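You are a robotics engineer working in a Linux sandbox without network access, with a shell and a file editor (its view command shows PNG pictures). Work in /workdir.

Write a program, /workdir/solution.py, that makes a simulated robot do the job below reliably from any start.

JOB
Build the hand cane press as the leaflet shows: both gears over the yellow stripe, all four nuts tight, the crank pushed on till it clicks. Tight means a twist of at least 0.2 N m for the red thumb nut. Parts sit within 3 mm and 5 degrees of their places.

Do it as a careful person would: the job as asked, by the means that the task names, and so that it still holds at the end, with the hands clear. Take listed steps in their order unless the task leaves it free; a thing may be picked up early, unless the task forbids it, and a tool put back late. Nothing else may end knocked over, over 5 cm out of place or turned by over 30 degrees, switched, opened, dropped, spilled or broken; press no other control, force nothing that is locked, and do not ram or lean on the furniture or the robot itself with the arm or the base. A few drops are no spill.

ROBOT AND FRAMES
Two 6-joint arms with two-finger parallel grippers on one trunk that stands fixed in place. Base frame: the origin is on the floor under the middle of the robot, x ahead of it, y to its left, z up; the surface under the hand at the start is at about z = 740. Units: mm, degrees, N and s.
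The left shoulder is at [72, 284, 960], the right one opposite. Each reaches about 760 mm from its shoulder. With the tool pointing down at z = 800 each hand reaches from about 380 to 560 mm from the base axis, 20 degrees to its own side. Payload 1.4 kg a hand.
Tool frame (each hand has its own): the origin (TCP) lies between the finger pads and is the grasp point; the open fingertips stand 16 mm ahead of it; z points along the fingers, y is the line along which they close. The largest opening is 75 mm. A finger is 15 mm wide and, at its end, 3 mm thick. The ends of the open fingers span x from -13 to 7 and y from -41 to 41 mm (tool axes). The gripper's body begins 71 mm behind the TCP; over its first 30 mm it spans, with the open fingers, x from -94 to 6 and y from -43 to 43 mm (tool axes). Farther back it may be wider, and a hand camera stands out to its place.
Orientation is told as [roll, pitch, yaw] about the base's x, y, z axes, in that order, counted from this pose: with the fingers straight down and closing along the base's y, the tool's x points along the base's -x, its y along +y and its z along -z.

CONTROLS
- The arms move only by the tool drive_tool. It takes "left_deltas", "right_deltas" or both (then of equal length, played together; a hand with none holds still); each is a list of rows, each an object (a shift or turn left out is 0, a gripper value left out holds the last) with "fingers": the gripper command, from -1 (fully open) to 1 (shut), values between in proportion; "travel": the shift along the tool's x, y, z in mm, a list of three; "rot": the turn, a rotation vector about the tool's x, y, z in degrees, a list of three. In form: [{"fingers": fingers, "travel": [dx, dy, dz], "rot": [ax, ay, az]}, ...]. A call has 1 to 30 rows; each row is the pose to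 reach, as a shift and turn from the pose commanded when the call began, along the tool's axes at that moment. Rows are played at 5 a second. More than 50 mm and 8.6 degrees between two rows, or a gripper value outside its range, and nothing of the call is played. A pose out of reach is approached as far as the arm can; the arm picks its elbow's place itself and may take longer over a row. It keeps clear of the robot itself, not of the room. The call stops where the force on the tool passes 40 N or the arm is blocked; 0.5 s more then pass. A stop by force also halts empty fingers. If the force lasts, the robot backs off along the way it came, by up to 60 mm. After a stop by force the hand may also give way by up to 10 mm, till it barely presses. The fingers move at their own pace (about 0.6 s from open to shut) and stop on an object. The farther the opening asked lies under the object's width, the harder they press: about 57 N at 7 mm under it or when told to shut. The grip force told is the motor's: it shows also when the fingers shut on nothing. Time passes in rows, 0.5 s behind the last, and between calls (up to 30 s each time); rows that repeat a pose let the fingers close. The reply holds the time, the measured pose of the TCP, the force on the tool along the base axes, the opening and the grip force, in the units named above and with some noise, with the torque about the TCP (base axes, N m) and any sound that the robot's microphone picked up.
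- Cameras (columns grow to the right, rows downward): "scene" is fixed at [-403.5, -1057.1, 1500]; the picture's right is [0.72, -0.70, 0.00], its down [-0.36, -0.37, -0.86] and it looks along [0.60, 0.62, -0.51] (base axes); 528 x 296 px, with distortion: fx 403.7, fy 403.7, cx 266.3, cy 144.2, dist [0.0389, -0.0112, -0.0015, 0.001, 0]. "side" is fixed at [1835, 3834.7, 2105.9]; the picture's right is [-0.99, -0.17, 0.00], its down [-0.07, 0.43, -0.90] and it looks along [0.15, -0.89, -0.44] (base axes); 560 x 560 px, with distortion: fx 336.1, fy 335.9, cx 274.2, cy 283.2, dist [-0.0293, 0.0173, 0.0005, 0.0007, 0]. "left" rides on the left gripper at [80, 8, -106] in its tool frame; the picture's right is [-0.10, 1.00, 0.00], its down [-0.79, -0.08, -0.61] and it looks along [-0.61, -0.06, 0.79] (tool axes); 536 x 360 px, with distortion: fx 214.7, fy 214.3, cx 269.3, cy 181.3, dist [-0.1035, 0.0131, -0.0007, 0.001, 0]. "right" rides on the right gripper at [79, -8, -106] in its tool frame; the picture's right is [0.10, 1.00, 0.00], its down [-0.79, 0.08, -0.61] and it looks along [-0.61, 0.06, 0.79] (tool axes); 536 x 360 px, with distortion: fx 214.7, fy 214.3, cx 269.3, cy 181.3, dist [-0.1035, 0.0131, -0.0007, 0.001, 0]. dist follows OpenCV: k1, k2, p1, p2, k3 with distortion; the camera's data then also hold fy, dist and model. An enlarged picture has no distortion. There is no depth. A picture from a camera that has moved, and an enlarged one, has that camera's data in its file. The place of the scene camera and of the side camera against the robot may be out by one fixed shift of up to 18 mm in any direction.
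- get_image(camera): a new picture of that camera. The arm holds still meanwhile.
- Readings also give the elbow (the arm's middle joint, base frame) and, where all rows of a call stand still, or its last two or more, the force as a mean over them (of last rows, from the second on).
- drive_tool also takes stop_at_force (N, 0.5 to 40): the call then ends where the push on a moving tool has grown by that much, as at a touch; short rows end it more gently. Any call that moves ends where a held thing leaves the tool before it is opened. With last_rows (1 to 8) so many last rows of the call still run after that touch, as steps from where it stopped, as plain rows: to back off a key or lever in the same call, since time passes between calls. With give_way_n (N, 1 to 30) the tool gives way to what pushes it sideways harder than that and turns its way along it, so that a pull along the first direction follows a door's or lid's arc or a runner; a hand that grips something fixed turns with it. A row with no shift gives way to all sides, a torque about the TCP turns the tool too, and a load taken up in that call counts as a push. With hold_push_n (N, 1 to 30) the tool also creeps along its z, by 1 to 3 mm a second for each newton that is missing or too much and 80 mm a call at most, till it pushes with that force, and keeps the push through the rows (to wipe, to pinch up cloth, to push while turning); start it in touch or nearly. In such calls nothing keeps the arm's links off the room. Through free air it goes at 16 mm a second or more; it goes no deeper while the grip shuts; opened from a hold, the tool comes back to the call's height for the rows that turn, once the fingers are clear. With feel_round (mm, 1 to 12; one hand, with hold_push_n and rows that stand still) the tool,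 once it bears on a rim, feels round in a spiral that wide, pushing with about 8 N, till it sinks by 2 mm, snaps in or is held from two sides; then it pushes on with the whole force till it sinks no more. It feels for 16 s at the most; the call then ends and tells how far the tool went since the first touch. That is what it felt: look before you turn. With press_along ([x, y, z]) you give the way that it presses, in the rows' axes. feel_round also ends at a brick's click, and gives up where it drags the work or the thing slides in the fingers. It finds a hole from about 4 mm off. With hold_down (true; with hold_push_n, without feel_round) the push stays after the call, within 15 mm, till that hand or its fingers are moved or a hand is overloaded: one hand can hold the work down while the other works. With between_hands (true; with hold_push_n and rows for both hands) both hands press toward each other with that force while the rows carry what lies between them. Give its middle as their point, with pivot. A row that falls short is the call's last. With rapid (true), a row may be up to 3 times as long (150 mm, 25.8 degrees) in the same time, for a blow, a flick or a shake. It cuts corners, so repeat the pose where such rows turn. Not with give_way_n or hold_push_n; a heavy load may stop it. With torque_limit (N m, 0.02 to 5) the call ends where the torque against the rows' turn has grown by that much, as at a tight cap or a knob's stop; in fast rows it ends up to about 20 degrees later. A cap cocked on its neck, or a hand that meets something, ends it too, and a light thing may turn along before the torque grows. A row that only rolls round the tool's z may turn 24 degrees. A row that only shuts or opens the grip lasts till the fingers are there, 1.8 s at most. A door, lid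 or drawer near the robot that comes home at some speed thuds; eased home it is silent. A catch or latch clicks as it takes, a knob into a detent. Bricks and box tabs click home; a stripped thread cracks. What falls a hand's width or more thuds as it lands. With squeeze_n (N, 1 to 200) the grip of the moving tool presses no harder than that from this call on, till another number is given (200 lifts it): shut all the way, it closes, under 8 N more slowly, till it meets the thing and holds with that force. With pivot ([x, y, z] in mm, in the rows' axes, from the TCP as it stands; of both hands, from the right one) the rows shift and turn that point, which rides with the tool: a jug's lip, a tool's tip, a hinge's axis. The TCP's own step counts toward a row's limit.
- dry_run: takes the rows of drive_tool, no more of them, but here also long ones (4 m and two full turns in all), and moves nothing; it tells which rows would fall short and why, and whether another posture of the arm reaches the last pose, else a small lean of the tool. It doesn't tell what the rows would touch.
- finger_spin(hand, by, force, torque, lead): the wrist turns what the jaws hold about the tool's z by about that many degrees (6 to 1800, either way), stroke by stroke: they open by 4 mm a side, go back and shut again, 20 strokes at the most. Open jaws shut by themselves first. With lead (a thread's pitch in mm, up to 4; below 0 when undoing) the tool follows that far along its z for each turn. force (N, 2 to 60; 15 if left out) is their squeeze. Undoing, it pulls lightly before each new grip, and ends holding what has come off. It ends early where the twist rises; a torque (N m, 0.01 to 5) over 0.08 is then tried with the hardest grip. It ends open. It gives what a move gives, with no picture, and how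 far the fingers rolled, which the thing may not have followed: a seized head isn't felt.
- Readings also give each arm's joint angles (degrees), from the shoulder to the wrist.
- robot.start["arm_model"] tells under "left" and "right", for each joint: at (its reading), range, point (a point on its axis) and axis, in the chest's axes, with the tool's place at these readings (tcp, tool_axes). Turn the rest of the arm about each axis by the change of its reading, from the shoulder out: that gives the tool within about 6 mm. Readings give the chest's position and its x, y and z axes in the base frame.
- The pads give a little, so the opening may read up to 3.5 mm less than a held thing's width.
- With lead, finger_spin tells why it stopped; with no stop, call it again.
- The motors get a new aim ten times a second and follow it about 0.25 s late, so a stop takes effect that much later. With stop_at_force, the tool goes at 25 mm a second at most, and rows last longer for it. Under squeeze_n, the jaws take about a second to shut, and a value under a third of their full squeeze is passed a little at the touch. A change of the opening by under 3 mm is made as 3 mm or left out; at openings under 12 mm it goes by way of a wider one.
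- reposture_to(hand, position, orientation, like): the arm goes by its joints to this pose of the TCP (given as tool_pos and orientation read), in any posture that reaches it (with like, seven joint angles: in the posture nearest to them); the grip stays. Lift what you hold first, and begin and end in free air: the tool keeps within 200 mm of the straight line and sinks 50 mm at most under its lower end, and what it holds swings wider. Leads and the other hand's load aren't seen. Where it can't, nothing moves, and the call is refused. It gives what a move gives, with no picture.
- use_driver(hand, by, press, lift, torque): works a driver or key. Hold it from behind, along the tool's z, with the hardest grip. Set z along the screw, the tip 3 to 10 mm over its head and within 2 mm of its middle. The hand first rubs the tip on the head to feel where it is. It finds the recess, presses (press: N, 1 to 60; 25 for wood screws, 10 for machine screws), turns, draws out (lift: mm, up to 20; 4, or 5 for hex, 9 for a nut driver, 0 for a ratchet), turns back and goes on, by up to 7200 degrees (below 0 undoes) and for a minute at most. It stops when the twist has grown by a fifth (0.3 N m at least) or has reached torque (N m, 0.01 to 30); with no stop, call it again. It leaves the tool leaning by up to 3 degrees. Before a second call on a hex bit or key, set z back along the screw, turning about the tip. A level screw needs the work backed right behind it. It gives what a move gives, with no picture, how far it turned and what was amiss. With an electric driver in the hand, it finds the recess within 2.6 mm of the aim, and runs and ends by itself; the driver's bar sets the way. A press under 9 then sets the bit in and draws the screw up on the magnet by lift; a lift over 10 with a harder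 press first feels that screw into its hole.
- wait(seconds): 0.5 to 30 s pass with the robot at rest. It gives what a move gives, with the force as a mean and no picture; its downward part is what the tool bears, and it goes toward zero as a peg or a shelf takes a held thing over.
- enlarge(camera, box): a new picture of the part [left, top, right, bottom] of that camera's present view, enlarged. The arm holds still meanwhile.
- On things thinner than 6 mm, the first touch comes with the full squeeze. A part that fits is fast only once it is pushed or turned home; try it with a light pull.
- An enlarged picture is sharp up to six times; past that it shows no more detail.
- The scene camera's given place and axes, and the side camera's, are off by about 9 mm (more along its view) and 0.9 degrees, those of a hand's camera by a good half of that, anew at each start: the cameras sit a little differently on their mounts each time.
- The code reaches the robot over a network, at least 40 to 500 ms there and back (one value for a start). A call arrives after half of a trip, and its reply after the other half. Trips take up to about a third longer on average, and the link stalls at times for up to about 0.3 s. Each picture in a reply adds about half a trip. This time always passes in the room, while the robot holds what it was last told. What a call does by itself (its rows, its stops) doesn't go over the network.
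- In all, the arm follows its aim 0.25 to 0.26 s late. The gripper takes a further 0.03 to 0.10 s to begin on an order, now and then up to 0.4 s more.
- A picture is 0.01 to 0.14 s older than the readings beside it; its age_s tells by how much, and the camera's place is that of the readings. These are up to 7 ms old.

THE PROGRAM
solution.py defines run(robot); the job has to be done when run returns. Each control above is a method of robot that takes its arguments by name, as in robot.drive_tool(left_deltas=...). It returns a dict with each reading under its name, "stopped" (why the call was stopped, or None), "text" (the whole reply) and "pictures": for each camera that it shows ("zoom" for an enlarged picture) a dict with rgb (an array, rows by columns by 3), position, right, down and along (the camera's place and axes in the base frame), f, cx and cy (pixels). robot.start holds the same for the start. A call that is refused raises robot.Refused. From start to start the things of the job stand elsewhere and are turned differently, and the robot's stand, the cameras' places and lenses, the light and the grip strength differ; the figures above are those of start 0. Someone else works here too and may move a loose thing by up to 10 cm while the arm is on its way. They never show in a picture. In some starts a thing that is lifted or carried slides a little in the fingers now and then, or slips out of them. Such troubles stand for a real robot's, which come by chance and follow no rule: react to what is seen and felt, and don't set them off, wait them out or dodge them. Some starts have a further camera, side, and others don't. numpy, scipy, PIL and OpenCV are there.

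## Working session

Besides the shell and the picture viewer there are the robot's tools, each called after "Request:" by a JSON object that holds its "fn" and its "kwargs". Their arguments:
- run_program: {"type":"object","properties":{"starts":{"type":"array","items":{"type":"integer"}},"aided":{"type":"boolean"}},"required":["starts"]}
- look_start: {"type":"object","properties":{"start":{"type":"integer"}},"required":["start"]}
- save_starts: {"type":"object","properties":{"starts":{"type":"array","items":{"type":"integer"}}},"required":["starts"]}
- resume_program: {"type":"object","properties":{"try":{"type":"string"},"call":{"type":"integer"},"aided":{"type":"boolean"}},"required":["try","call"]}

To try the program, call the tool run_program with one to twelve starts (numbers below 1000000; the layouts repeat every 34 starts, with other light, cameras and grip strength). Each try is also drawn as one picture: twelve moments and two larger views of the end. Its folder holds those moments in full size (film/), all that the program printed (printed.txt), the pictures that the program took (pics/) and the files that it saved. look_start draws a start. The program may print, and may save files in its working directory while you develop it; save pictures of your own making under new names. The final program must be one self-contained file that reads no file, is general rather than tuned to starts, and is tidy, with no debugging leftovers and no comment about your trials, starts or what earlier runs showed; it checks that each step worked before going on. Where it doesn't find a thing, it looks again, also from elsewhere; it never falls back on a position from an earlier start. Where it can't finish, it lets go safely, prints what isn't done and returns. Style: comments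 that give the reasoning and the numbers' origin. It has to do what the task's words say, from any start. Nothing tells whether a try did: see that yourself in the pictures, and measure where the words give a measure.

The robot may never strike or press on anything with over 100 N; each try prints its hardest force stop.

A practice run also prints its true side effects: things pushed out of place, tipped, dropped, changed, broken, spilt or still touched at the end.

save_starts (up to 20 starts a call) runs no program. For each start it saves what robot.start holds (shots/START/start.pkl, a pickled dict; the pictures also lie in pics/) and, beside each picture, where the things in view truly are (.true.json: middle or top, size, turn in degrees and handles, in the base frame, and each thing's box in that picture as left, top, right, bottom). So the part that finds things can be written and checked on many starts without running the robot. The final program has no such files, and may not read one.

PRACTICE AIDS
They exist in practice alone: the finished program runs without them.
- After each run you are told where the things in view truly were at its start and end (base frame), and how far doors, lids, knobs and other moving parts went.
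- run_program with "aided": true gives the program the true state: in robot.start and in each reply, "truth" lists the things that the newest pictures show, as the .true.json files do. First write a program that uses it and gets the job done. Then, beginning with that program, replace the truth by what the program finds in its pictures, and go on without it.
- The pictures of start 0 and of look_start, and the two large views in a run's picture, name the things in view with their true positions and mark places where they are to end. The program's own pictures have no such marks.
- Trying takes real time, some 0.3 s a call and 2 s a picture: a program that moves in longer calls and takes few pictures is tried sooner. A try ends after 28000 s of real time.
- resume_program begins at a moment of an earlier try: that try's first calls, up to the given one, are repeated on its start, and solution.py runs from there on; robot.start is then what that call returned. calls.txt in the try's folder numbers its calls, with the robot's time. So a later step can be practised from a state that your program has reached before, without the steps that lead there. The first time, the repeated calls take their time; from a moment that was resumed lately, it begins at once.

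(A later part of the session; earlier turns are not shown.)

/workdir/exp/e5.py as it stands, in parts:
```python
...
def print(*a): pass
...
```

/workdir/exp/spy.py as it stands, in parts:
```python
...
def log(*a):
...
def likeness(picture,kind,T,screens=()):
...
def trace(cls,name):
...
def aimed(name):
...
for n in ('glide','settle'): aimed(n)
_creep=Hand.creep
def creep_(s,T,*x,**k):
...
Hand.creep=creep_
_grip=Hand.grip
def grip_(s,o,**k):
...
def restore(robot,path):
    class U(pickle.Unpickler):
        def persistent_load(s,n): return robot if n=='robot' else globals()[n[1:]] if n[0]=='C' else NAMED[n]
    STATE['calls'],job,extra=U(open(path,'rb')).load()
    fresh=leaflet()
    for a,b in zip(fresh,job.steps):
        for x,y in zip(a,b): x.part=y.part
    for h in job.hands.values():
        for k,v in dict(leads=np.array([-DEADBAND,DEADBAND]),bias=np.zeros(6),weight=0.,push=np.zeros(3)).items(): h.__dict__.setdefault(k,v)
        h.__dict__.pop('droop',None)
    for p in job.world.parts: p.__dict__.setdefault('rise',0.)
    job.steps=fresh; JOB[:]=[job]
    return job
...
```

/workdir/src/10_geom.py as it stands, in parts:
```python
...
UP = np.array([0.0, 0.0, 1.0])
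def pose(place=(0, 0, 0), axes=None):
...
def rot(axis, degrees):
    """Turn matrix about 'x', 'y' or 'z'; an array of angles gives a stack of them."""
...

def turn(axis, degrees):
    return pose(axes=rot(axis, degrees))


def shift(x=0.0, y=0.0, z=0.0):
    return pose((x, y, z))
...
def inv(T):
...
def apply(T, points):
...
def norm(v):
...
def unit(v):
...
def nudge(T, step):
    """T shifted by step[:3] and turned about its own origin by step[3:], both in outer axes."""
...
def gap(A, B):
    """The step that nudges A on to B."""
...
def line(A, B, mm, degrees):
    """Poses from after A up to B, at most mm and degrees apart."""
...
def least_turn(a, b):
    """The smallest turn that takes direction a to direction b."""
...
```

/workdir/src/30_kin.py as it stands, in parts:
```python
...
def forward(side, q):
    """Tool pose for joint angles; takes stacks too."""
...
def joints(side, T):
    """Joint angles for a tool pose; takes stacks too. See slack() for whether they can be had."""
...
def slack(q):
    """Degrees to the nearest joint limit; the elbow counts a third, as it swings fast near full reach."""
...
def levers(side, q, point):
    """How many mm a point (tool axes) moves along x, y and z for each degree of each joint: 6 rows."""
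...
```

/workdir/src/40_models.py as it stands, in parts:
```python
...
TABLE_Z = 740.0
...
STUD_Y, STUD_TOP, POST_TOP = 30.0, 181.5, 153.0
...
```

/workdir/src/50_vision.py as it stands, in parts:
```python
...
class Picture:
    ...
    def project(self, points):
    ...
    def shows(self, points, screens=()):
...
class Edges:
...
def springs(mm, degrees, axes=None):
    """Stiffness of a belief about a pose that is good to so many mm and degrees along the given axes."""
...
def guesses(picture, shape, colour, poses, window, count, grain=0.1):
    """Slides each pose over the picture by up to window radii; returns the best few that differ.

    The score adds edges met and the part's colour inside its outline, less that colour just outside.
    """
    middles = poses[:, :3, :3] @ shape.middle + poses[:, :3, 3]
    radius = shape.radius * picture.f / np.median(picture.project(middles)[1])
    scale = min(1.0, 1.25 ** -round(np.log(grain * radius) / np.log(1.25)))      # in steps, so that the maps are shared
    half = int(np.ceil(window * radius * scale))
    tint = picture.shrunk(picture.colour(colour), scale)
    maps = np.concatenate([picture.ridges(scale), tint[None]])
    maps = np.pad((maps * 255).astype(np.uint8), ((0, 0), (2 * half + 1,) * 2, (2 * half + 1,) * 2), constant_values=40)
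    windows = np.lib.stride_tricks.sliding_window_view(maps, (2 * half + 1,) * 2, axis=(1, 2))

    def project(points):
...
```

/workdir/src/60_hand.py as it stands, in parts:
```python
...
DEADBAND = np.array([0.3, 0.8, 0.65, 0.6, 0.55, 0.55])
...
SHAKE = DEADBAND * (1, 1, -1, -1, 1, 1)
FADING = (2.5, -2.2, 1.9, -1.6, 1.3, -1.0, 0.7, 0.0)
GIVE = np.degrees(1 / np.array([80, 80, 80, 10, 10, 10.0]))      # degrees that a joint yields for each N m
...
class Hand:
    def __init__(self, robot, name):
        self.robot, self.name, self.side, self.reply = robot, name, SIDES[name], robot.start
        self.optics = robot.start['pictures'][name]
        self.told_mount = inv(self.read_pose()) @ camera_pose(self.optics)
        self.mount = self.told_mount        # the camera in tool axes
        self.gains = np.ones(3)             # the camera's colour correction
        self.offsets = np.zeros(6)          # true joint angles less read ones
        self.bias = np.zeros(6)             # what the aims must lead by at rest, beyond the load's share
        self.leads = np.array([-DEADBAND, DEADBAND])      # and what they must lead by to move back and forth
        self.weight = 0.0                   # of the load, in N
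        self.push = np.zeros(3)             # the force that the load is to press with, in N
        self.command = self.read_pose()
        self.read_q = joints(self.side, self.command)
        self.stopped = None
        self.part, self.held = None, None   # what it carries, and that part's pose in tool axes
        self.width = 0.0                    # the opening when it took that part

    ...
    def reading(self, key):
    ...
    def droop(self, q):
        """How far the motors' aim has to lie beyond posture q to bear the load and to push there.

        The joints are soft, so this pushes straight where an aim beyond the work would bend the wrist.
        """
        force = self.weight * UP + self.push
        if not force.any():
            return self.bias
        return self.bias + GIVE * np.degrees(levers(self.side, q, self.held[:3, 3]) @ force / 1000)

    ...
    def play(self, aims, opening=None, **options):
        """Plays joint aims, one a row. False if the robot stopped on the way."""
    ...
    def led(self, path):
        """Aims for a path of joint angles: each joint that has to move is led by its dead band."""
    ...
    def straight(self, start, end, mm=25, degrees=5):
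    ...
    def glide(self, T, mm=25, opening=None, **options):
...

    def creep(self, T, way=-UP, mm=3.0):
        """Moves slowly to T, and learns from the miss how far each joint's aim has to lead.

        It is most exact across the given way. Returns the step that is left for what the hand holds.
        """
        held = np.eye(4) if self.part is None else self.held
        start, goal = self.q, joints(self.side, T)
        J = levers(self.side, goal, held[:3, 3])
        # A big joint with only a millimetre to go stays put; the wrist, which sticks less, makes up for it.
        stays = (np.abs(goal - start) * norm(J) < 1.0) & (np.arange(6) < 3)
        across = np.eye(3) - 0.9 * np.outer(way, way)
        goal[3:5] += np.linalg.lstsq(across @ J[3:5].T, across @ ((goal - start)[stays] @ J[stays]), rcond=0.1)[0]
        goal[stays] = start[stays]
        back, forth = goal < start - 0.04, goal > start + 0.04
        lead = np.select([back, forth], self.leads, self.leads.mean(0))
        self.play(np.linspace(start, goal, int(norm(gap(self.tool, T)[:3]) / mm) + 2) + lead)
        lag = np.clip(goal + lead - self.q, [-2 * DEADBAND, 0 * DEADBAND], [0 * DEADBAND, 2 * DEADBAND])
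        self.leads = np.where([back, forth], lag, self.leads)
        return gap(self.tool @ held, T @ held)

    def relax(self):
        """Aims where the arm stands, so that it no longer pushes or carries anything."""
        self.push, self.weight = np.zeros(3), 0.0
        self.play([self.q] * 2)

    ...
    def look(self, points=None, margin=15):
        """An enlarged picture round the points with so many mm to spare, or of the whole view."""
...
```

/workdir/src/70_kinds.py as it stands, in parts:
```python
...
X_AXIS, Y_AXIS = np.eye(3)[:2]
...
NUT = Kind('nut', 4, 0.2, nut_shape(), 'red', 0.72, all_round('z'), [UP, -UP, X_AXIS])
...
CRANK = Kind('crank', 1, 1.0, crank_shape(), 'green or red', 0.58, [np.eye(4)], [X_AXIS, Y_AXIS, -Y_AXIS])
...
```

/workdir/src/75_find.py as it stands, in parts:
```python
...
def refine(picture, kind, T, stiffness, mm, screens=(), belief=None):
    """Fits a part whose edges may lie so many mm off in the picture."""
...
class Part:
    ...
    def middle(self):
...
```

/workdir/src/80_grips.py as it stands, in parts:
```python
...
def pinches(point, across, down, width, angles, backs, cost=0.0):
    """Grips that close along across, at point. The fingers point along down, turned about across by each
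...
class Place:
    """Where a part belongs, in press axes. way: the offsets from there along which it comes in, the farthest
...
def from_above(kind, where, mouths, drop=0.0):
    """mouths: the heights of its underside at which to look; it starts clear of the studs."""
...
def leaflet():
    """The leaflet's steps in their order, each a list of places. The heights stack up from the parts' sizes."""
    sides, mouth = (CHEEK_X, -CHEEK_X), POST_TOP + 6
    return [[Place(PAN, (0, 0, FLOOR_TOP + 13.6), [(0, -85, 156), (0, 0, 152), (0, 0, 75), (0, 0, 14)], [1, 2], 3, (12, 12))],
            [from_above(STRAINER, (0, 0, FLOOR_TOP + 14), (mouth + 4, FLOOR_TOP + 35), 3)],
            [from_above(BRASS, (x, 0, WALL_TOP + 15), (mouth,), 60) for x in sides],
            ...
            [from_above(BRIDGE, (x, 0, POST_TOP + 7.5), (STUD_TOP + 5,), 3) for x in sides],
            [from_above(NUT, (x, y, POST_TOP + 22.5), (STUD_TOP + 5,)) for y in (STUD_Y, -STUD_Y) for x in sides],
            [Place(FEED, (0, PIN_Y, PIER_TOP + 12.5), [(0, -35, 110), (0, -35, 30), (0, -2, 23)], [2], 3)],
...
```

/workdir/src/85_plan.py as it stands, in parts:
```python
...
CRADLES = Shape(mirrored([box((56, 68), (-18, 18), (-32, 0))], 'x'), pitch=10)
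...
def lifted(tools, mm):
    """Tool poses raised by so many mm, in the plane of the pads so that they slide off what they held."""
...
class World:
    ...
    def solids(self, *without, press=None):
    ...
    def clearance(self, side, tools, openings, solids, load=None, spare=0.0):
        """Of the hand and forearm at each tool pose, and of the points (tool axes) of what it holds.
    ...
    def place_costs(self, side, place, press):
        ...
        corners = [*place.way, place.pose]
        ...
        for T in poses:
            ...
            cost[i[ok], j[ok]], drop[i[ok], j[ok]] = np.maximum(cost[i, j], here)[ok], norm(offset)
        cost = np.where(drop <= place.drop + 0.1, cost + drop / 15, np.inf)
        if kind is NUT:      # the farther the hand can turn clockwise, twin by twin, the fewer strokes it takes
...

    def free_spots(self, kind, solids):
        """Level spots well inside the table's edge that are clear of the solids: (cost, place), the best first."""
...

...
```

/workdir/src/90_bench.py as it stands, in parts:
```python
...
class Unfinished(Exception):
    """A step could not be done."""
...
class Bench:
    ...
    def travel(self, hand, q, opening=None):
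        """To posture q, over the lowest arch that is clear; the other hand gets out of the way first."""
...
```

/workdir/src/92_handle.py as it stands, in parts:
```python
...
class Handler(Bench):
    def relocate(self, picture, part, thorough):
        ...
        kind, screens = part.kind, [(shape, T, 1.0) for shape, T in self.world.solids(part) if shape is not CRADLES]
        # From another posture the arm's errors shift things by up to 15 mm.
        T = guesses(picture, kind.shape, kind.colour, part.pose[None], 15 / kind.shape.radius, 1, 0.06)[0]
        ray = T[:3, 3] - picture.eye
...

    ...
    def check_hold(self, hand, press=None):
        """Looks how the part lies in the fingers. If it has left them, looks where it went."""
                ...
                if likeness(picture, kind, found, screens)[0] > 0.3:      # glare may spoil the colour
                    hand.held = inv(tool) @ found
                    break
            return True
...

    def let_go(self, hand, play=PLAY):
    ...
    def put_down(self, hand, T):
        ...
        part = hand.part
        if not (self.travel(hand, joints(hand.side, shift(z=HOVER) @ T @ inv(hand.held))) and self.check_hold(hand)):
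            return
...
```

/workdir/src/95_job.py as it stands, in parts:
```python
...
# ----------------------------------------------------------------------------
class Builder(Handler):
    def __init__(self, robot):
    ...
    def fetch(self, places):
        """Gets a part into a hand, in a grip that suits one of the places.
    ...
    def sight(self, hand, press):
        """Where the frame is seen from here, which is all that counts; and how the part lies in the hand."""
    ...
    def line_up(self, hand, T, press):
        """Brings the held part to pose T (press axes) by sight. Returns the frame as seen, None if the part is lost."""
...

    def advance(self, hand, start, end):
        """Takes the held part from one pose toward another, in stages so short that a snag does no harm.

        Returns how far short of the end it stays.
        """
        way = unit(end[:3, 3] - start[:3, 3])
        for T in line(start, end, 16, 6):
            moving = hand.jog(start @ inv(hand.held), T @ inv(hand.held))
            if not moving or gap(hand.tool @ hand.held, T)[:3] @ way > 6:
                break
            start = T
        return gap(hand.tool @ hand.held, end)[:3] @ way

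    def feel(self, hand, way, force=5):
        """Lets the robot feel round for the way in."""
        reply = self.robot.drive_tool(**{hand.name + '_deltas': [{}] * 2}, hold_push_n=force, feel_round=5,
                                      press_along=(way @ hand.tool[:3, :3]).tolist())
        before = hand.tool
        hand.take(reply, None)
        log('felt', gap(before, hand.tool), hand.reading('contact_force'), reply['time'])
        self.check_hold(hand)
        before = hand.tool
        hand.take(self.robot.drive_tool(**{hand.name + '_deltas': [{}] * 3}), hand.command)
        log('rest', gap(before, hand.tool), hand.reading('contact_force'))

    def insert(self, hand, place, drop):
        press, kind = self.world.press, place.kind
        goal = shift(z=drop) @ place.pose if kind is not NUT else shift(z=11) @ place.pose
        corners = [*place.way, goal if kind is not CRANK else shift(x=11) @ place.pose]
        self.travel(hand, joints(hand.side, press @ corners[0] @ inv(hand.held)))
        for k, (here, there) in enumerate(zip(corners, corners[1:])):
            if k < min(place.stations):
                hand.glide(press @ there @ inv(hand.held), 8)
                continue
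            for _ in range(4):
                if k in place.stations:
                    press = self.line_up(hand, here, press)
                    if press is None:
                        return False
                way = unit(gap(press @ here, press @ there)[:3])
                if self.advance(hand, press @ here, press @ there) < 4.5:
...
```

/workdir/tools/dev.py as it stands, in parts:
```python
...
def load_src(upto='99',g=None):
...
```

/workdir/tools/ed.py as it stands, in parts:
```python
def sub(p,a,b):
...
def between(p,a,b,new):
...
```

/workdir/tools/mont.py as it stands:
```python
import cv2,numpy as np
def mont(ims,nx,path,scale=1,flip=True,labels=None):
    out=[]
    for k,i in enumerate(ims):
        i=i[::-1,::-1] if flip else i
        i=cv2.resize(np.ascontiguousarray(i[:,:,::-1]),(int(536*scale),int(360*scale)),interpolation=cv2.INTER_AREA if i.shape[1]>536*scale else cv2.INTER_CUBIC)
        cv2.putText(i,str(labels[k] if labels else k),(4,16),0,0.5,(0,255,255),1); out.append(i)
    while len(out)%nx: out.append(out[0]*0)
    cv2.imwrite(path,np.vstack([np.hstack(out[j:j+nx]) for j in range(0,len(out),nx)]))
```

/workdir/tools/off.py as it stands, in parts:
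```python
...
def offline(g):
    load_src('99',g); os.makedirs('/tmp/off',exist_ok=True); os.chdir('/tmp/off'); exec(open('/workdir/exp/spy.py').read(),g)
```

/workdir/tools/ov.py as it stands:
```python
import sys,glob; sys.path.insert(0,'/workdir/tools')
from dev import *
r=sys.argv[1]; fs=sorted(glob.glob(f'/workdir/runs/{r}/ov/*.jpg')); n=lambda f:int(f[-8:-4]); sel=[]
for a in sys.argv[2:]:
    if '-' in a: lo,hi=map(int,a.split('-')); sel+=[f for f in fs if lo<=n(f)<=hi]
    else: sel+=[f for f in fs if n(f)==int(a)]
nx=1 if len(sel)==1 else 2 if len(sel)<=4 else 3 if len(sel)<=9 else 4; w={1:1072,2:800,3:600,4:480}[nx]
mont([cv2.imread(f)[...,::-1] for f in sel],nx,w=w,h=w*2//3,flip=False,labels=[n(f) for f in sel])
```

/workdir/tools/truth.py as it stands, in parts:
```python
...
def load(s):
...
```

```bash
cd /workdir; grep "STATE\|read\|!!\|grip\|stroke\|Error" runs/023_start2/log.txt | cut -c1-170 | sed 's/right //; s/open 25... //; s/held.*//; s/ t [0-9.]*$//'
```

```text
 118     grip 0 -> 25.60 58.2 moved [-1.3  1.1 -1.8  0.1  0.4  0.1]
 123 STATE high mouth [1.15, 0.04, 20.74] tilt [-0.5, -0.2] F [-2.  -1.7 -0.1] 
 128 STATE hover mouth [-1.36, -0.9, 5.02] tilt [-0.0, 0.4] F [5.3 2.  1.5] 
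 130 read hover mouth [-0.76, 1.11, 1.33] tilt [-0.2, -0.2] F [9.6 4.8 2.8] M [0.0, 0.13, 0.05]
 132 read down mouth [-1.05, 1.23, 0.3] tilt [-0.1, -0.1] F [6.2 3.5 2.7] M [0.04, 0.02, 0.07]
 135 STATE shaken mouth [0.94, 0.13, -5.97] tilt [0.1, 0.2] F [-1.9 -1.2  1.3] 
 138 read hover mouth [-1.02, 2.81, 1.0] tilt [0.1, -0.2] F [5.4 2.4 0.5] M [-0.06, 0.01, 0.01]
 140 read down mouth [-0.91, 1.85, 0.76] tilt [0.5, -0.6] F [5.9 4.3 2.3] M [-0.11, -0.01, -0.07]
 143 STATE shaken mouth [1.27, 0.26, -5.77] tilt [0.1, 0.1] F [0.8 0.6 1.8] 
 146 read hover mouth [-1.7, 2.8, 1.43] tilt [-0.0, 0.0] F [ 3.5  1.7 -0.7] M [-0.08, 0.0, -0.05]
 148 read down mouth [-2.02, 2.39, 0.83] tilt [0.5, -0.6] F [-0.8  0.3  0.6] M [-0.07, -0.07, -0.08]
 151 STATE shaken mouth [-1.37, 1.27, 0.86] tilt [1.6, -0.7] F [-5.6 -4.7  0.6] 
 154 read hover mouth [0.82, -0.62, -1.13] tilt [-0.1, 0.5] F [10.2  6.5  3.1] M [-0.15, -0.01, -0.02]
 156 read down mouth [0.4, -0.27, -1.33] tilt [-0.2, 0.2] F [-0.6  0.1 -0.8] M [0.03, 0.08, 0.02]
 159 STATE shaken mouth [0.66, 0.17, -5.92] tilt [0.1, 0.3] F [ 0.2 -0.6  2.7] 
 159 stroke -10 145
 160 read turned 48.333333333333336 mouth [1.95, -0.75, -5.99] tilt [-0.9, 0.7] F [4.4 3.  3.9] M [-0.1, -0.17, 0.11]
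 161 read turned 96.66666666666667 mouth [1.67, -1.13, -5.98] tilt [-0.4, 0.3] F [-2.5 -3.3 -0.9] M [-0.12, 0.09, 0.07]
 162 read turned 145.0 mouth [0.81, -1.28, -6.37] tilt [0.1, 0.6] F [-4.5 -8.1 -1.6] M [-0.3, 0.47, 0.11]
 164 STATE turned mouth [-0.24, -0.1, -6.68] tilt [0.0, -0.4] F [-4.5 -8.1 -1.6] 
 165 read pulled mouth [-0.09, 1.85, -5.59] tilt [-0.1, -0.4] F [-7.9 -9.2 -9.4] M [0.13, -0.1, 0.0]
 166 read down again mouth [-0.18, 1.22, -6.87] tilt [-0.2, -0.2] F [-6.6 -8.8 -5.2] M [0.1, -0.05, 0.02]
 168 grip 42 -> 42.20 0.1 moved [ 0.5 -0.5  0.1  0.1 -0.1 -0.1]
 175 grip 0 -> 25.20 16.0 moved [-0.6 -1.1  0.2 -0.1  0.  -0. ]
 176 read turned 41.666666666666664 mouth [-1.57, 2.58, -4.11] tilt [2.7, -0.5] open 24.60 F [6.5 3.5 5.6] M [-0.01, -0.09, 0.11]
 177 read turned 93.33333333333333 mouth [0.04, 3.27, -4.02] tilt [1.1, -1.8] open 24.60 F [3.8 2.4 4.1] M [-0.11, 0.05, 0.09]
 178 read turned 145.0 mouth [1.26, 2.89, -4.5] tilt [-0.1, -1.0] open 24.60 F [ -7.2 -10.9   1.3] M [-0.02, 0.01, 0.09]
 180 STATE turned mouth [-0.31, -0.18, -7.11] tilt [-0.1, -0.2] open 24.60 F [ -7.2 -10.9   1.3] 
 181 read pulled mouth [-0.14, 1.62, -5.25] tilt [-0.3, -0.4] open 24.60 F [6.5 6.9 1.5] M [-0.02, 0.18, 0.02]
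 182 read down again mouth [-0.24, 1.07, -6.53] tilt [-0.3, -0.2] open 24.40 F [1.1 1.3 1.7] M [0.03, 0.07, 0.03]
 184 grip 42 -> 42.40 0.1 moved [-0.1  0.1  0.  -0.  -0.   0. ]
 191 grip 0 -> 26.00 17.0 moved [-1.  -2.1  0.1 -0.2  0.3 -0.1]
 192 read turned 41.666666666666664 mouth [0.27, 1.66, -6.73] tilt [1.9, -0.3] open 26.00 F [5.  3.8 5.9] M [-0.1, 0.01, 0.12]
 193 read turned 93.33333333333333 mouth [0.32, 1.54, -6.94] tilt [0.9, -1.0] open 26.00 F [-4.5 -5.6 -0.8] M [-0.01, -0.08, 0.11]
 194 read turned 145.0 mouth [0.4, 1.37, -7.25] tilt [0.1, -0.0] open 26.00 F [ -7.  -10.5  -0.1] M [0.2, 0.01, 0.09]
 196 STATE turned mouth [-0.35, -0.18, -7.72] tilt [-0.2, -0.1] open 26.00 F [ -7.  -10.5  -0.1] 
 197 read pulled mouth [-0.17, 1.59, -6.36] tilt [-0.2, -0.3] open 26.00 F [-1.8 -4.1 -3.4] M [0.12, -0.08, 0.02]
 198 read down again mouth [-0.04, 1.15, -7.04] tilt [-0.3, -0.2] open 26.00 F [4.7 5.3 4.2] M [0.07, 0.06, 0.01]
 200 grip 42 -> 42.00 0.0 moved [0. 0. 0. 0. 0. 0.]
 207 grip 0 -> 24.40 16.7 moved [-0.3 -1.3 -0.2 -0.   0.1 -0. ]
 208 read turned 41.666666666666664 mouth [1.03, 2.15, -7.56] tilt [2.1, -0.8] open 24.40 F [6.7 4.7 6. ] M [-0.14, 0.19, 0.12]
 209 read turned 93.33333333333333 mouth [0.89, 1.33, -7.76] tilt [0.8, -1.5] open 24.40 F [-4.2 -5.  -0.6] M [-0.14, -0.18, 0.1]
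 210 read turned 145.0 mouth [0.04, 1.32, -7.84] tilt [-0.5, -0.2] open 24.40 F [-5.1 -8.9  0.1] M [0.12, -0.07, 0.09]
 212 STATE turned mouth [-0.15, -0.08, -8.31] tilt [-0.2, -0.1] open 24.40 F [-5.1 -8.9  0.1] 
 213 read pulled mouth [0.32, 1.72, -6.7] tilt [-0.2, -0.3] open 24.40 F [-1.9 -3.9 -3.8] M [0.14, 0.0, 0.02]
 214 read down again mouth [0.22, 1.16, -7.88] tilt [-0.2, -0.1] open 24.40 F [-1.6 -3.2  0.2] M [0.05, 0.05, 0.06]
 216 grip 42 -> 42.20 0.1 moved [-0.2  0.4  0.1  0.1 -0.1  0. ]
 221 grip 0 -> 26.00 17.1 moved [ 0.3 -0.9 -0.3 -0.  -0.   0.1]
 222 read turned 41.666666666666664 mouth [2.25, 1.81, -9.37] tilt [1.8, -0.2] open 26.00 F [1.2 0.5 3.3] M [-0.11, -0.08, 0.12]
 223 read turned 93.33333333333333 mouth [1.62, 0.72, -9.31] tilt [0.9, -1.0] open 26.00 F [-4.1 -4.2  0.2] M [-0.11, -0.05, 0.11]
 224 read turned 145.0 mouth [-0.16, 0.31, -9.76] tilt [-0.0, 0.3] open 26.00 F [ -7.7 -10.2   0.1] M [0.14, -0.03, 0.09]
 226 STATE turned mouth [-0.46, -0.26, -8.75] tilt [-0.2, -0.1] open 26.00 F [ -7.7 -10.2   0.1] 
 227 read pulled mouth [0.04, 1.43, -7.49] tilt [-0.3, -0.2] open 26.00 F [-4.2 -7.5 -6.1] M [-0.01, 0.07, 0.02]
 228 read down again mouth [0.06, 1.31, -8.58] tilt [-0.4, -0.1] open 26.00 F [-2.6 -5.1  0. ] M [0.0, 0.01, -0.02]
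 230 grip 42 -> 42.00 0.1 moved [ 0.1 -0.   0.1 -0.   0.  -0. ]
 237 grip 0 -> 25.00 16.2 moved [-0.3 -1.6  0.2  0.   0.1 -0. ]
 238 read turned 41.666666666666664 mouth [0.09, 1.78, -8.01] tilt [2.6, -0.6] open 24.80 F [-2.6 -2.7  1.9] M [-0.04, 0.08, 0.11]
 239 read turned 93.33333333333333 mouth [0.14, 2.22, -8.06] tilt [1.5, -1.4] open 24.80 F [-3.9 -5.1  0.3] M [-0.01, -0.06, 0.14]
 240 read turned 145.0 mouth [0.48, 1.77, -8.51] tilt [-0.0, -0.1] open 24.80 F [-8.  -9.3  0.4] M [0.11, -0.11, 0.07]
 242 STATE turned mouth [-0.21, -0.02, -9.37] tilt [-0.2, -0.1] open 24.80 F [-8.  -9.3  0.4] 
 243 read pulled mouth [-0.09, 1.62, -7.58] tilt [-0.4, -0.5] open 24.60 F [ 3.5  3.6 -2.2] M [0.16, -0.09, 0.05]
 244 read down again mouth [-0.1, 1.26, -8.67] tilt [-0.4, -0.4] open 24.60 F [4.9 5.4 4.9] M [0.01, 0.13, 0.02]
 246 grip 42 -> 41.60 0.1 moved [-0.2  0.2  0.  -0.  -0.  -0.1]
 253 grip 0 -> 25.40 17.3 moved [-0.3 -1.2 -1.7 -0.   0.1  0. ]
```

```bash
cd /workdir; cat > /tmp/a.py <<'EOF'
import sys; sys.path.insert(0,'/workdir/tools')
from dev import *
g=load_src('30'); globals().update({k:v for k,v in g.items() if k[0]!='_'})
T=pickle.load(open('/workdir/runs/023_start2/trace.pkl','rb'))
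for t in T[6:24]: print(t['call'],t['j'],(t['q']).round(2),(t['aim']-t['q']).round(2))
J=np.array([t['j'] for t in T])[:,[0,1,3,4,5,6]]; Q=np.array([t['q'] for t in T]); P=np.array([t['pos'] for t in T])
for k in range(6):
    a=np.polyfit(J[:,k],Q[:,k],1); print(k,a,np.std(Q[:,k]-np.polyval(a,J[:,k])))
EOF
python3 /tmp/a.py; python3 tools/ov.py 023_start2 135 151 169 174 247 252
```

```text
124 [ 37.1  38.9   0.   59.1  67.2  60.2 -62.3] [ 37.14  38.84  59.19  67.06 -29.79 -62.28] [ 0.08 -0.68 -0.05 -0.22 -0.82  0.23]
125 [ 37.1  38.9   0.   60.1  66.2  59.7 -62.7] [ 37.08  38.93  60.06  66.15 -30.26 -62.69] [ 0.07 -0.07 -0.18 -0.12 -0.82 -0.44]
126 [ 37.   38.9   0.   60.6  65.8  59.6 -62.7] [ 37.04  38.83  60.72  65.71 -30.43 -62.71] [ 0.04 -0.73  0.22 -0.57 -0.84  0.36]
129 [ 37.1  38.5   0.   62.   64.2  60.2 -62.5] [ 37.06  38.63  61.75  64.41 -29.77 -62.53] [ 0.03 -0.84  0.34 -0.53  0.39  0.53]
131 [ 37.1  38.4   0.   62.5  63.6  60.2 -62. ] [ 37.1   38.37  62.63  63.55 -29.88 -62.04] [ 0.03 -0.92  1.42 -1.27 -0.17  0.22]
133 [ 37.   39.    0.   62.9  63.9  60.4 -62.9] [ 37.02  39.03  62.88  63.88 -29.65 -62.91] [ 0.06  0.25  1.09 -0.25  0.29  0.56]
136 [ 37.3  39.7   0.   60.1  66.4  60.6 -63.5] [ 37.29  39.67  60.1   66.36 -29.36 -63.43] [ 0.25  0.63 -1.3   0.93  0.4  -0.12]
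137 [ 37.1  39.6   0.   60.2  65.5  60.6 -62.8] [ 37.08  39.54  60.29  65.43 -29.41 -62.75] [ 0.19 -0.89 -0.54  0.07 -0.02  0.3 ]
139 [ 37.1  38.7   0.   61.9  64.3  60.4 -63. ] [ 37.1   38.69  61.89  64.27 -29.58 -62.95] [ 0.04 -0.3   0.52  0.27 -0.77 -0.23]
141 [ 37.2  39.9   0.   61.2  65.4  61.  -63.3] [ 37.24  39.91  61.17  65.43 -29.07 -63.23] [0.   0.4  0.83 0.03 0.23 0.15]
144 [ 37.7  41.1   0.   58.4  67.8  61.8 -63.3] [ 37.71  41.13  58.3   67.9  -28.21 -63.39] [ 0.13  0.14 -1.25  0.91 -0.23  0.15]
145 [ 37.2  40.8   0.   57.8  67.5  61.1 -62.9] [ 37.23  40.76  57.94  67.4  -28.89 -62.87] [ 0.01 -1.16  0.04 -0.32 -0.65  0.19]
147 [ 37.3  39.9   0.   59.7  66.1  60.9 -63.6] [ 37.28  39.91  59.64  66.08 -29.14 -63.54] [ 0.1  -0.93  1.17 -0.43 -0.55 -0.29]
149 [ 37.4  39.6   0.   60.4  65.8  61.1 -63.4] [ 37.38  39.62  60.38  65.79 -28.98 -63.36] [0.04 1.46 0.2  0.95 0.63 0.03]
152 [ 37.7  41.9   0.   55.2  70.9  61.9 -64.3] [ 37.74  41.9   55.13  70.86 -28.1  -64.31] [ 0.32  0.57 -0.33  0.11  0.48 -0.18]
153 [ 37.6  41.5   0.   57.   69.3  61.6 -63.8] [ 37.59  41.57  56.8   69.43 -28.41 -63.88] [ 0.15 -0.78  0.01 -0.32 -0.38  0.49]
155 [ 37.9  41.5   0.   57.   69.2  61.9 -63.9] [ 37.89  41.52  57.04  69.14 -28.03 -63.92] [ 0.29 -0.87  0.77 -1.28  0.32 -0.14]
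157 [ 38.   42.    0.   57.2  68.9  62.5 -63.9] [ 38.05  41.95  57.31  68.85 -27.43 -63.88] [-0.07  0.44  0.77 -0.01 -0.04 -0.02]
0 [1.   0.01] 0.036120663014174076
1 [ 1.   -0.01] 0.07331707319660186
2 [ 1.   -0.02] 0.12643817490195652
3 [1.   0.01] 0.09502984920898971
4 [  1.   -90.01] 0.03983297156839569
5 [1.   0.01] 0.049125308561766376
```

View /workdir/view/a.png

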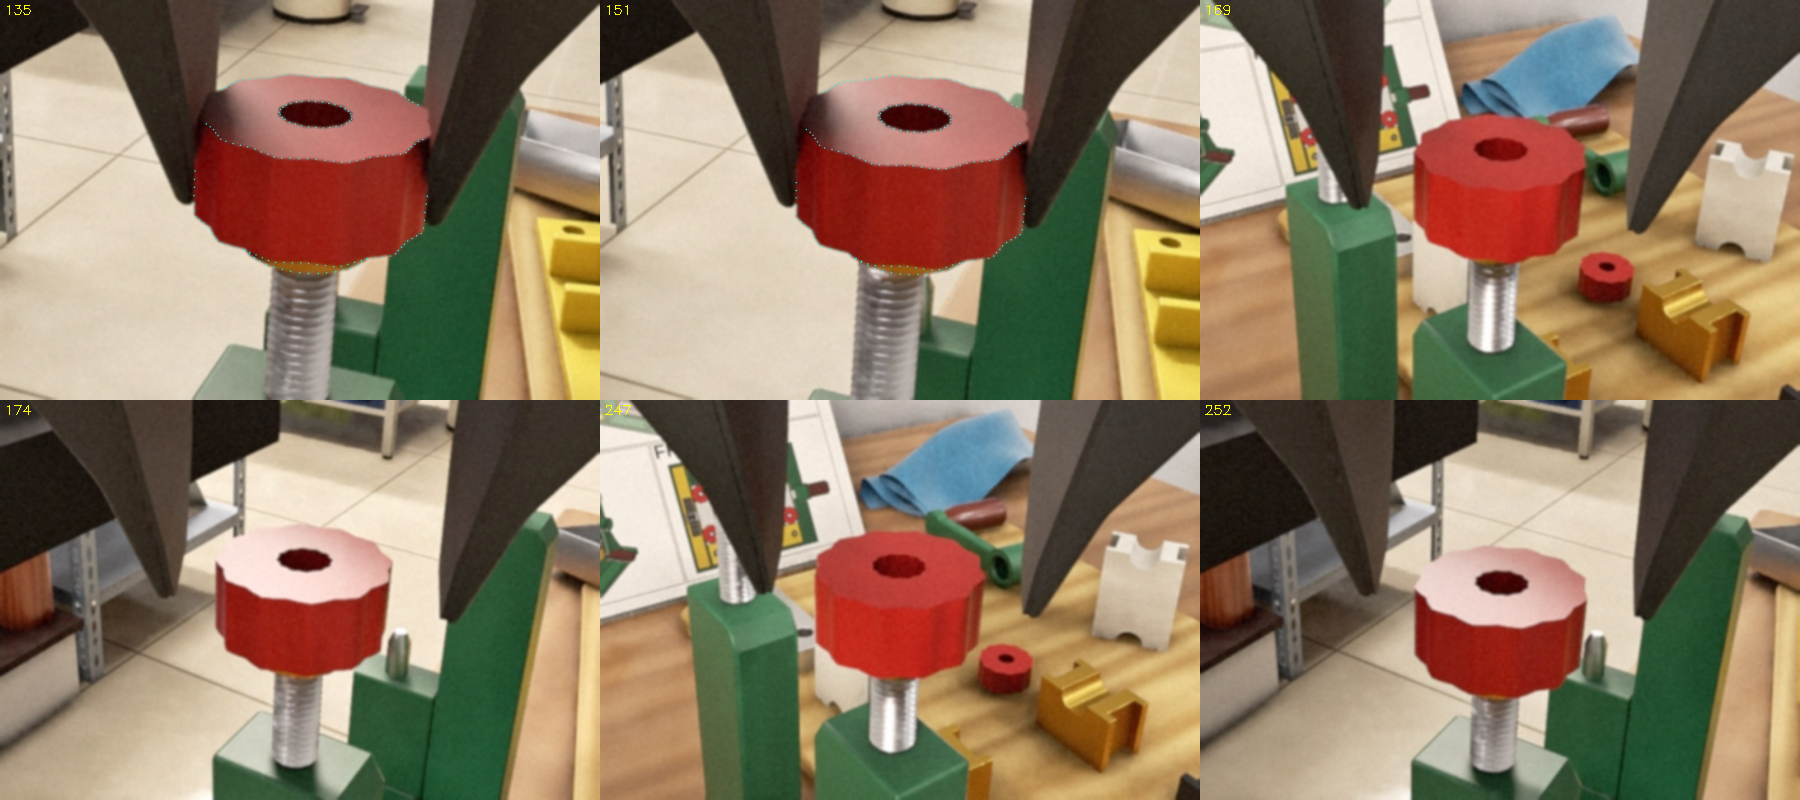

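```bash
cd /workdir; cat > /tmp/e.py <<'EOF'
import sys; sys.path.insert(0,'/workdir/tools')
from ed import *
sub('60_hand.py',"""        self.leads = np.array([-DEADBAND, DEADBAND])      # and what they must lead by to move back and forth
""","")
between('60_hand.py',"    def creep(","    def relax(",'''    def rattle(self, T, push, shakes=(1.5, -1.5, 1.5, -1.5, 0)):
        """Aims at T, pushes (N) and shakes: the joints don't stick, and what it holds finds a hole 2 mm off."""
        self.push = push
        self.play([joints(self.side, T) + k * SHAKE for k in shakes])
        self.push = np.zeros(3)

''')
sub('60_hand.py',"""        return self.bias + GIVE * np.degrees(levers(self.side, q, self.held[:3, 3]) @ force / 1000)""",
"""        point = 14 * UP if self.part is None else self.held[:3, 3]      # the fingertips, or the load's middle
        return self.bias + GIVE * np.degrees(levers(self.side, q, point) @ force / 1000)""")
sub('10_geom.py',"""def turn(axis, degrees):
    return pose(axes=rot(axis, degrees))
""","""def turn(axis, degrees):
    T = np.tile(np.eye(4), np.shape(degrees) + (1, 1))
    T[..., :3, :3] = rot(axis, degrees)
    return T
""")
between('85_plan.py',"        cost = np.where(drop <= place.drop + 0.1","    def free_spots",'''        if kind is NUT:      # held nearly upright, it doesn't swivel when it bears on the stud
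            cost = cost + 12 * (1 + kind.grips[..., 2, 2])
        return np.where(drop <= place.drop + 0.1, cost + drop / 15, np.inf), drop

    def strokes(self, side, place, grip):
        """For every 5 degrees that a grip on a nut is turned clockwise, how much farther the hand can turn from there."""
        tools = self.press @ place.pose @ turn('z', -np.arange(0, 360, 5)) @ grip
        free = (slack(joints(side, tools)) > 5) & (slack(joints(side, shift(z=35) @ tools)) > 1)
        if free.any():
            free[free] = self.clearance(side, shift(z=3) @ tools[free], 42, self.solids(place.part)) > 0
        # A step must also be a short one for the wrist, which can't pass from one end of its roll to the other.
        q = joints(side, tools)
        free &= np.roll(free, -1) & (np.abs(np.roll(q, -1, axis=0) - q).max(1) < 20)
        return 5 * np.cumprod([np.roll(free, -k) for k in range(46)], axis=0).sum(0)

''')
sub('92_handle.py',"""                    hand.held = inv(tool) @ found
""","""                    if kind is NUT:      # how its ribs stand is of no account
                        found[:3, :3] = least_turn(T[:3, 2], found[:3, 2]) @ T[:3, :3]
                    hand.held = inv(tool) @ found
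""")
sub('92_handle.py',"""        # From another posture the arm's errors shift things by up to 15 mm.
""","""        if not picture.shows(part.middle[None])[0] and not thorough:
            return False
        # From another posture the arm's errors shift things by up to 15 mm.
""")
sub('50_vision.py',"radius = shape.radius * picture.f / np.median(picture.project(middles)[1])","radius = shape.radius * picture.f / max(np.median(picture.project(middles)[1]), 60)")
sub('80_grips.py',"from_above(NUT, (x, y, POST_TOP + 22.5), (STUD_TOP + 5,))","from_above(NUT, (x, y, POST_TOP + 22), (STUD_TOP + 4,))")
between('95_job.py',"    def advance(",None,'''    def advance(self, hand, start, end):
        """Takes the held part from one pose to another, in stages so short that a snag does no harm."""
        way = unit(end[:3, 3] - start[:3, 3])
        for T in line(start, end, 15, 6):
            hand.glide(T @ inv(hand.held), 4)
            for force in (3, 5, None):
                if gap(hand.tool @ hand.held, T)[:3] @ way < 3.5:
                    break
                if force is None:
                    return False
                hand.rattle(hand.tool @ hand.held @ shift() @ inv(hand.held) if False else T @ inv(hand.held), force * way)
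        return True

    def insert(self, hand, place, drop):
        """Brings the held part along its way. Returns the frame as last seen, or None if that failed."""
        press, kind = self.world.press, place.kind
        # A nut slips 6 mm on to its stud before the thread begins; the crank's catch is some way down its socket.
        goal = {NUT: shift(z=LOOSE_NUT - 1), CRANK: shift(x=10)}.get(kind, shift(z=drop)) @ place.pose
        corners = [*place.way, goal]
        self.travel(hand, joints(hand.side, press @ corners[0] @ inv(hand.held)))
        for k, (here, there) in enumerate(zip(corners, corners[1:])):
            if k < min(place.stations):
                press = self.sight(hand, press) if k == 0 else press
                hand.glide(press @ there @ inv(hand.held), 8)
                continue
            for _ in range(8):
                press = self.line_up(hand, here, press)
                if press is None:
                    return None
                if self.advance(hand, press @ here, press @ there):
                    break
                hand.glide(press @ here @ inv(hand.held), 8)
            else:
                raise Unfinished(f'the {kind.name} would not go in')
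        return press

    def fit_part(self, places):
        hand, place, drop = self.fetch([place for place in places if place.part is None])
        part, kind = hand.part, place.kind
        press = self.insert(hand, place, drop)
        if press is None:
            return False
        press = self.sight(hand, press)
        self.check_hold(hand, press)
        log('HELD AT', gap(press @ place.pose, hand.tool @ hand.held))
        if kind is NUT:
            self.start_thread(hand, place, press)
        elif kind is CRANK:
            self.push_on(hand, place, press)
        elif not drop:
            self.bed(hand, press @ place.pose)
        self.let_go(hand, 3)
        part.fitted, part.pose, place.part = True, place.pose, part
        if kind is CRANK:
            hand.glide(hand.tool @ shift(z=-50), 8)
        elif kind is NUT:
            hand.glide(shift(z=25) @ hand.tool, 6)
            return self.screw_down(place)
        else:
            hand.glide(lifted(hand.tool, 20), 6)
            hand.play(hand.led(self.way_out(hand, place, press)))
        press = self.sight(hand, press)
        self.verify(hand, place, press)
        return True

    def way_out(self, hand, place, press):
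        tools = [hand.tool] + [T for T in press @ np.array(place.way[::-1]) @ inv(hand.held) if T[2, 3] > hand.tool[2, 3]]
        return np.vstack([hand.straight(a, b, 10) for a, b in zip(tools, tools[1:] + tools[-1:])])

    def verify(self, hand, place, press):
        T = press @ place.pose
        picture = hand.look(apply(T, place.kind.shape.probes), 15)
        screens = [(shape, S, 1.0) for shape, S in self.world.solids(place.part, press=press) if shape is not CRADLES]
        found = refine(picture, place.kind, T, springs(3, 3), 4, screens)
        log('VERIFY', place.kind.name, gap(place.pose, inv(press) @ found))
        return likeness(picture, place.kind, found, screens)

    def bed(self, hand, T):
        """Presses the held part down lightly and rocks it sideways, so that it finds the bottom of its seat."""
        tool = T @ inv(hand.held)
        hand.weight, hand.push = 0.0, -3 * UP
        rocks = [nudge(tool, np.r_[mm * T[:3, 1], 0, 0, 0]) for mm in (0, 4, 4, -4, -4, 2, -2, 0)]
        hand.play([q + k * SHAKE for q, k in zip(joints(hand.side, np.array(rocks)), FADING)])
        return gap(T, hand.tool @ hand.held)

    # -- nuts --------------------------------------------------------------------
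    def start_thread(self, hand, place, press):
        """Turns a nut that has slipped on to its stud as far as the grip that brought it allows."""
        span = min(self.world.strokes(hand.side, Place.of(place, hand.part), inv(hand.held))[0], 120)
        tools = press @ shift(z=LOOSE_NUT) @ place.pose @ turn('z', -np.linspace(0, span, span // 7 + 2)) @ inv(hand.held)
        hand.push = -3 * UP
        hand.play(joints(hand.side, tools), torque_limit=0.3)

    def nut_height(self, hand, place, press, height):
        """How far a nut is seen above its seat, near a guess; None if it doesn't show on its stud."""
        T = press @ shift(z=height) @ place.pose
        picture = hand.look(apply(T, NUT.shape.probes), 10)
        found = refine(picture, NUT, T, springs((0.2, 0.2, 5), 1), 5)
        off = gap(place.pose, inv(press) @ found)
        log('NUT AT', off, 'guess', height)
        return off[2] if likeness(picture, NUT, found)[0] > 0.3 else None

    def screw_down(self, place):
        """Runs a nut down stroke by stroke, with the hand and tilt that give the longest stroke, and tightens it."""
        world, press = self.world, self.world.press
        options = [(world.strokes(side, place, grip), side, grip, tilt) for side in self.hands for tilt in range(-40, 41, 5)
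                   for grip, _, _ in [next(pinches((0, 0, 3), Y_AXIS, -UP, 26, [tilt], [9]))]]
        spans, side, grip, _ = max(options, key=lambda option: min(option[0].max(), 200) - abs(option[3]))
        hand, span, height = self.hands[side], min(spans.max(), 200), LOOSE_NUT
        first = 5 * (spans.argmax() + (spans.max() - span) // 10)
        log('STROKE', side, _, first, span)
        if span < 30:
            raise Unfinished('neither hand can turn a nut')
        seen = [press, press]      # the frame as it shows from the two ends of the stroke

        def aims(start, end, pace, z):
            shares = np.linspace(start, end, int(abs(end - start) * span / pace) + 2)
            return list(joints(side, np.array([nudge(seen[0], s * gap(*seen)) @ shift(z=z) @ place.pose @ turn('z', -first - s * span)
                                               for s in shares]) @ grip))

        self.travel(hand, aims(1, 1, 20, 35)[0], 42)
        seen[0] = seen[1] = self.sight(hand, press)
        hand.play(hand.led(aims(1, 0, 8, 35)))
        seen[0] = self.sight(hand, seen[0])
        hand.glide(forward(side, aims(0, 0, 20, height)[0]), 8)
        stuck = 0
        for n in range(int(14 * 360 / span)):
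            if n % 4 == 0 or height < 2.5:
                seen[0] = self.sight(hand, seen[0])
                now = self.nut_height(hand, place, seen[0], height)
                height = height if now is None else now
            near = height < 1.2 + PITCH * span / 360
            hand.push = -2 * UP * (n < 2)
            path = aims(0, 1, 5 if near else 14, max(height, 0))
            hand.play(path[:1] * 2)
            hand.grip(0, squeeze_n=18)
            free = hand.play(path, torque_limit=0.15 if near else 0.3, rapid=not near)
            turned = np.clip(np.argmin(norm(np.array(path) - hand.q)) / (len(path) - 1), 0, 1)
            log('fwd', n, height, turned, gap(forward(side, path[-1]), hand.tool), hand.opening, hand.reading('contact_force'), hand.reading('ft_torque').round(2).tolist(), hand.reply['time'])
            height -= PITCH * turned * span / 360
            hand.relax()
            hand.grip(42)
            if n == 0:
                seen[1] = self.sight(hand, seen[1])
            hand.play(aims(turned, 0, 20, max(height, 0)), rapid=True)
            if not free and near:
                path = aims(0, min(1, 60 / span), 1.5, 0)
                hand.play(path[:1] * 2)
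                hand.grip(0, squeeze_n=45)
                for part in (path[:len(path) // 2], path[len(path) // 2:]):
                    free = hand.play(part, torque_limit=0.3)
                    log('tight', free, gap(forward(side, path[0]), hand.tool), hand.opening, hand.reading('contact_force'), hand.reading('ft_torque').round(2).tolist())
                    if not free:
                        break
                hand.relax()
                hand.grip(42)
                if not free:
                    break
                hand.play(path[::-5] + path[:1])
        hand.grip(42, squeeze_n=200)
        self.nut_height(hand, place, self.sight(hand, seen[0]), 0)
        hand.glide(shift(z=35) @ hand.tool, 8)
        return True

    # -- the crank -----------------------------------------------------------------
    def push_on(self, hand, place, press):
        for force in (5, 9, 13, 17, 21, 25):
            hand.rattle(press @ shift(x=4) @ place.pose @ inv(hand.held), -force * press[:3, 0], (0, 1.5, -1.5, 1.5, -1.5, 0))
            log('pushed', force, gap(press @ place.pose, hand.tool @ hand.held), hand.reading('contact_force'))
            if 'click' in hand.reply['text']:
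                break
        hand.play([hand.q] * 2)
        press = self.sight(hand, press)
        self.check_hold(hand, press)
        log('CRANK AT', gap(press @ place.pose, hand.tool @ hand.held))


''')
sub('95_job.py',"hand.tool @ hand.held @ shift() @ inv(hand.held) if False else T @ inv(hand.held)","T @ inv(hand.held)")
sub('95_job.py',"Place.of(place, hand.part)","place")
sub('95_job.py',"class Builder(Handler):","""PITCH = 1.25         # of the studs' thread (M8)
LOOSE_NUT = 8.5      # a nut slips down to this height above its seat before the thread begins


class Builder(Handler):""")
sub('85_plan.py',"42, self.solids(place.part)) > 0","42, [s for s in self.solids(place.part) if s[0] is not NUT.shape or s[1][2, 3] > TABLE_Z + 100]) > 0") if False else None
EOF
python3 /tmp/e.py
python3 - <<'EOF'
s=open('/workdir/exp/spy.py').read()
i=s.index('_creep=Hand.creep'); j=s.index('_grip=Hand.grip')
s=s[:i]+"aimed('rattle')\n"+s[j:]
s=s.replace("leads=np.array([-DEADBAND,DEADBAND]),","")
open('/workdir/exp/spy.py','w').write(s)
EOF
cat tools/plan_test.py
```

```text
import sys; sys.path.insert(0,'/workdir/tools')
from dev import *
t=time.time(); load_src('85',globals()); print('load',time.time()-t,len(HAND_SAMPLES),[(k.name,k.grips.shape[:2]) for k in KINDS])
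K={k.name:k for k in KINDS+[LONG]}
def world(r):
    table,boards,F,parts=pickle.load(open(f'/workdir/runs/{r}/world.pkl','rb'))
    G=Ground.__new__(Ground); G.bench,G.table,G.boards=F,table,boards
    G.cells=apply(F,np.stack(np.meshgrid(np.arange(-570, 570, 3.), np.arange(-390, 240, 3.), [4.]), -1)[:, :, 0])
    W=World(F,G); W.parts=[Part(K[n],T) for n,T in parts]; W.fixtures=[(CRADLES,p.pose) for p in W.parts if p.kind in(SHORT,LONG)]
    for p in W.parts:
        if p.kind not in (SHORT,LONG):
            low=p.pose[2,3]+p.kind.lowest(p.pose[:3,:3]); g=G.height(apply(p.pose,p.kind.shape.corners)); p.pose[2,3]-=(apply(p.pose,p.kind.shape.corners)[:,2]-g).min()
    return W
def desc(T,F):
    L=inv(F)@T; return f"tilt{np.degrees(np.arccos(-T[2,2])):.0f} x{L[:3,0].round(1)}"
if __name__=='__main__':
  for r in sys.argv[1:]:
    W=world(r); F=W.press; d=np.clip(F[0,3]-445,0,175); W.press=F@shift(y=-d); print('==',r,W.press[:2,3])
    for step in leaflet():
        for place in step:
            t=time.time(); kind=place.kind; E={s:W.place_costs(s,place,W.press) for s in(1,-1)}; t1=time.time(); best=(np.inf,)
            cand=[p for p in W.parts if p.kind is kind and not p.fitted]; ST={}
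            for p in cand:
                ST[p]={s:W.table_costs(s,kind,p.pose,W.solids(p)) for s in(1,-1)}
                for s in(1,-1):
                    c=ST[p][s].min(1)+E[s][0].min(1)+kind.grip_costs
                    if c.min()<best[0]: best=(c.min(),p,s,c.argmin())
            t2=time.time(); msg=' '.join(f'{E[s][0].min():.1f}' for s in(1,-1))
            if best[0]<np.inf:
                c,p,s,i=best; j=E[s][0][i].argmin(); msg+=f' | direct {c:.1f} side{s} drop{E[s][1][i,j]:.0f} {kind.grips[i,j][:3,3].round()} '+desc(W.press@place.pose@kind.grips[i,j],W.press)
            elif cand:
                p=min(cand,key=lambda p:min(ST[p][s].min() for s in(1,-1))); st=W.stopover(p,ST[p],{s:E[s][0] for s in E})
                msg+=' | start '+' '.join(f'{ST[p][s].min():.1f}' for s in(1,-1))+(f' stop {st[0]:.1f} side{st[1]} at{st[2][:3,3].round()}' if st else ' NONE')
            else: continue
            p.fitted=True; p.pose=place.pose
            print(f'{kind.name:12s}{place.pose[:2,3]} t{t1-t:.1f} {t2-t1:.1f} {time.time()-t2:.1f} goal',msg)
```

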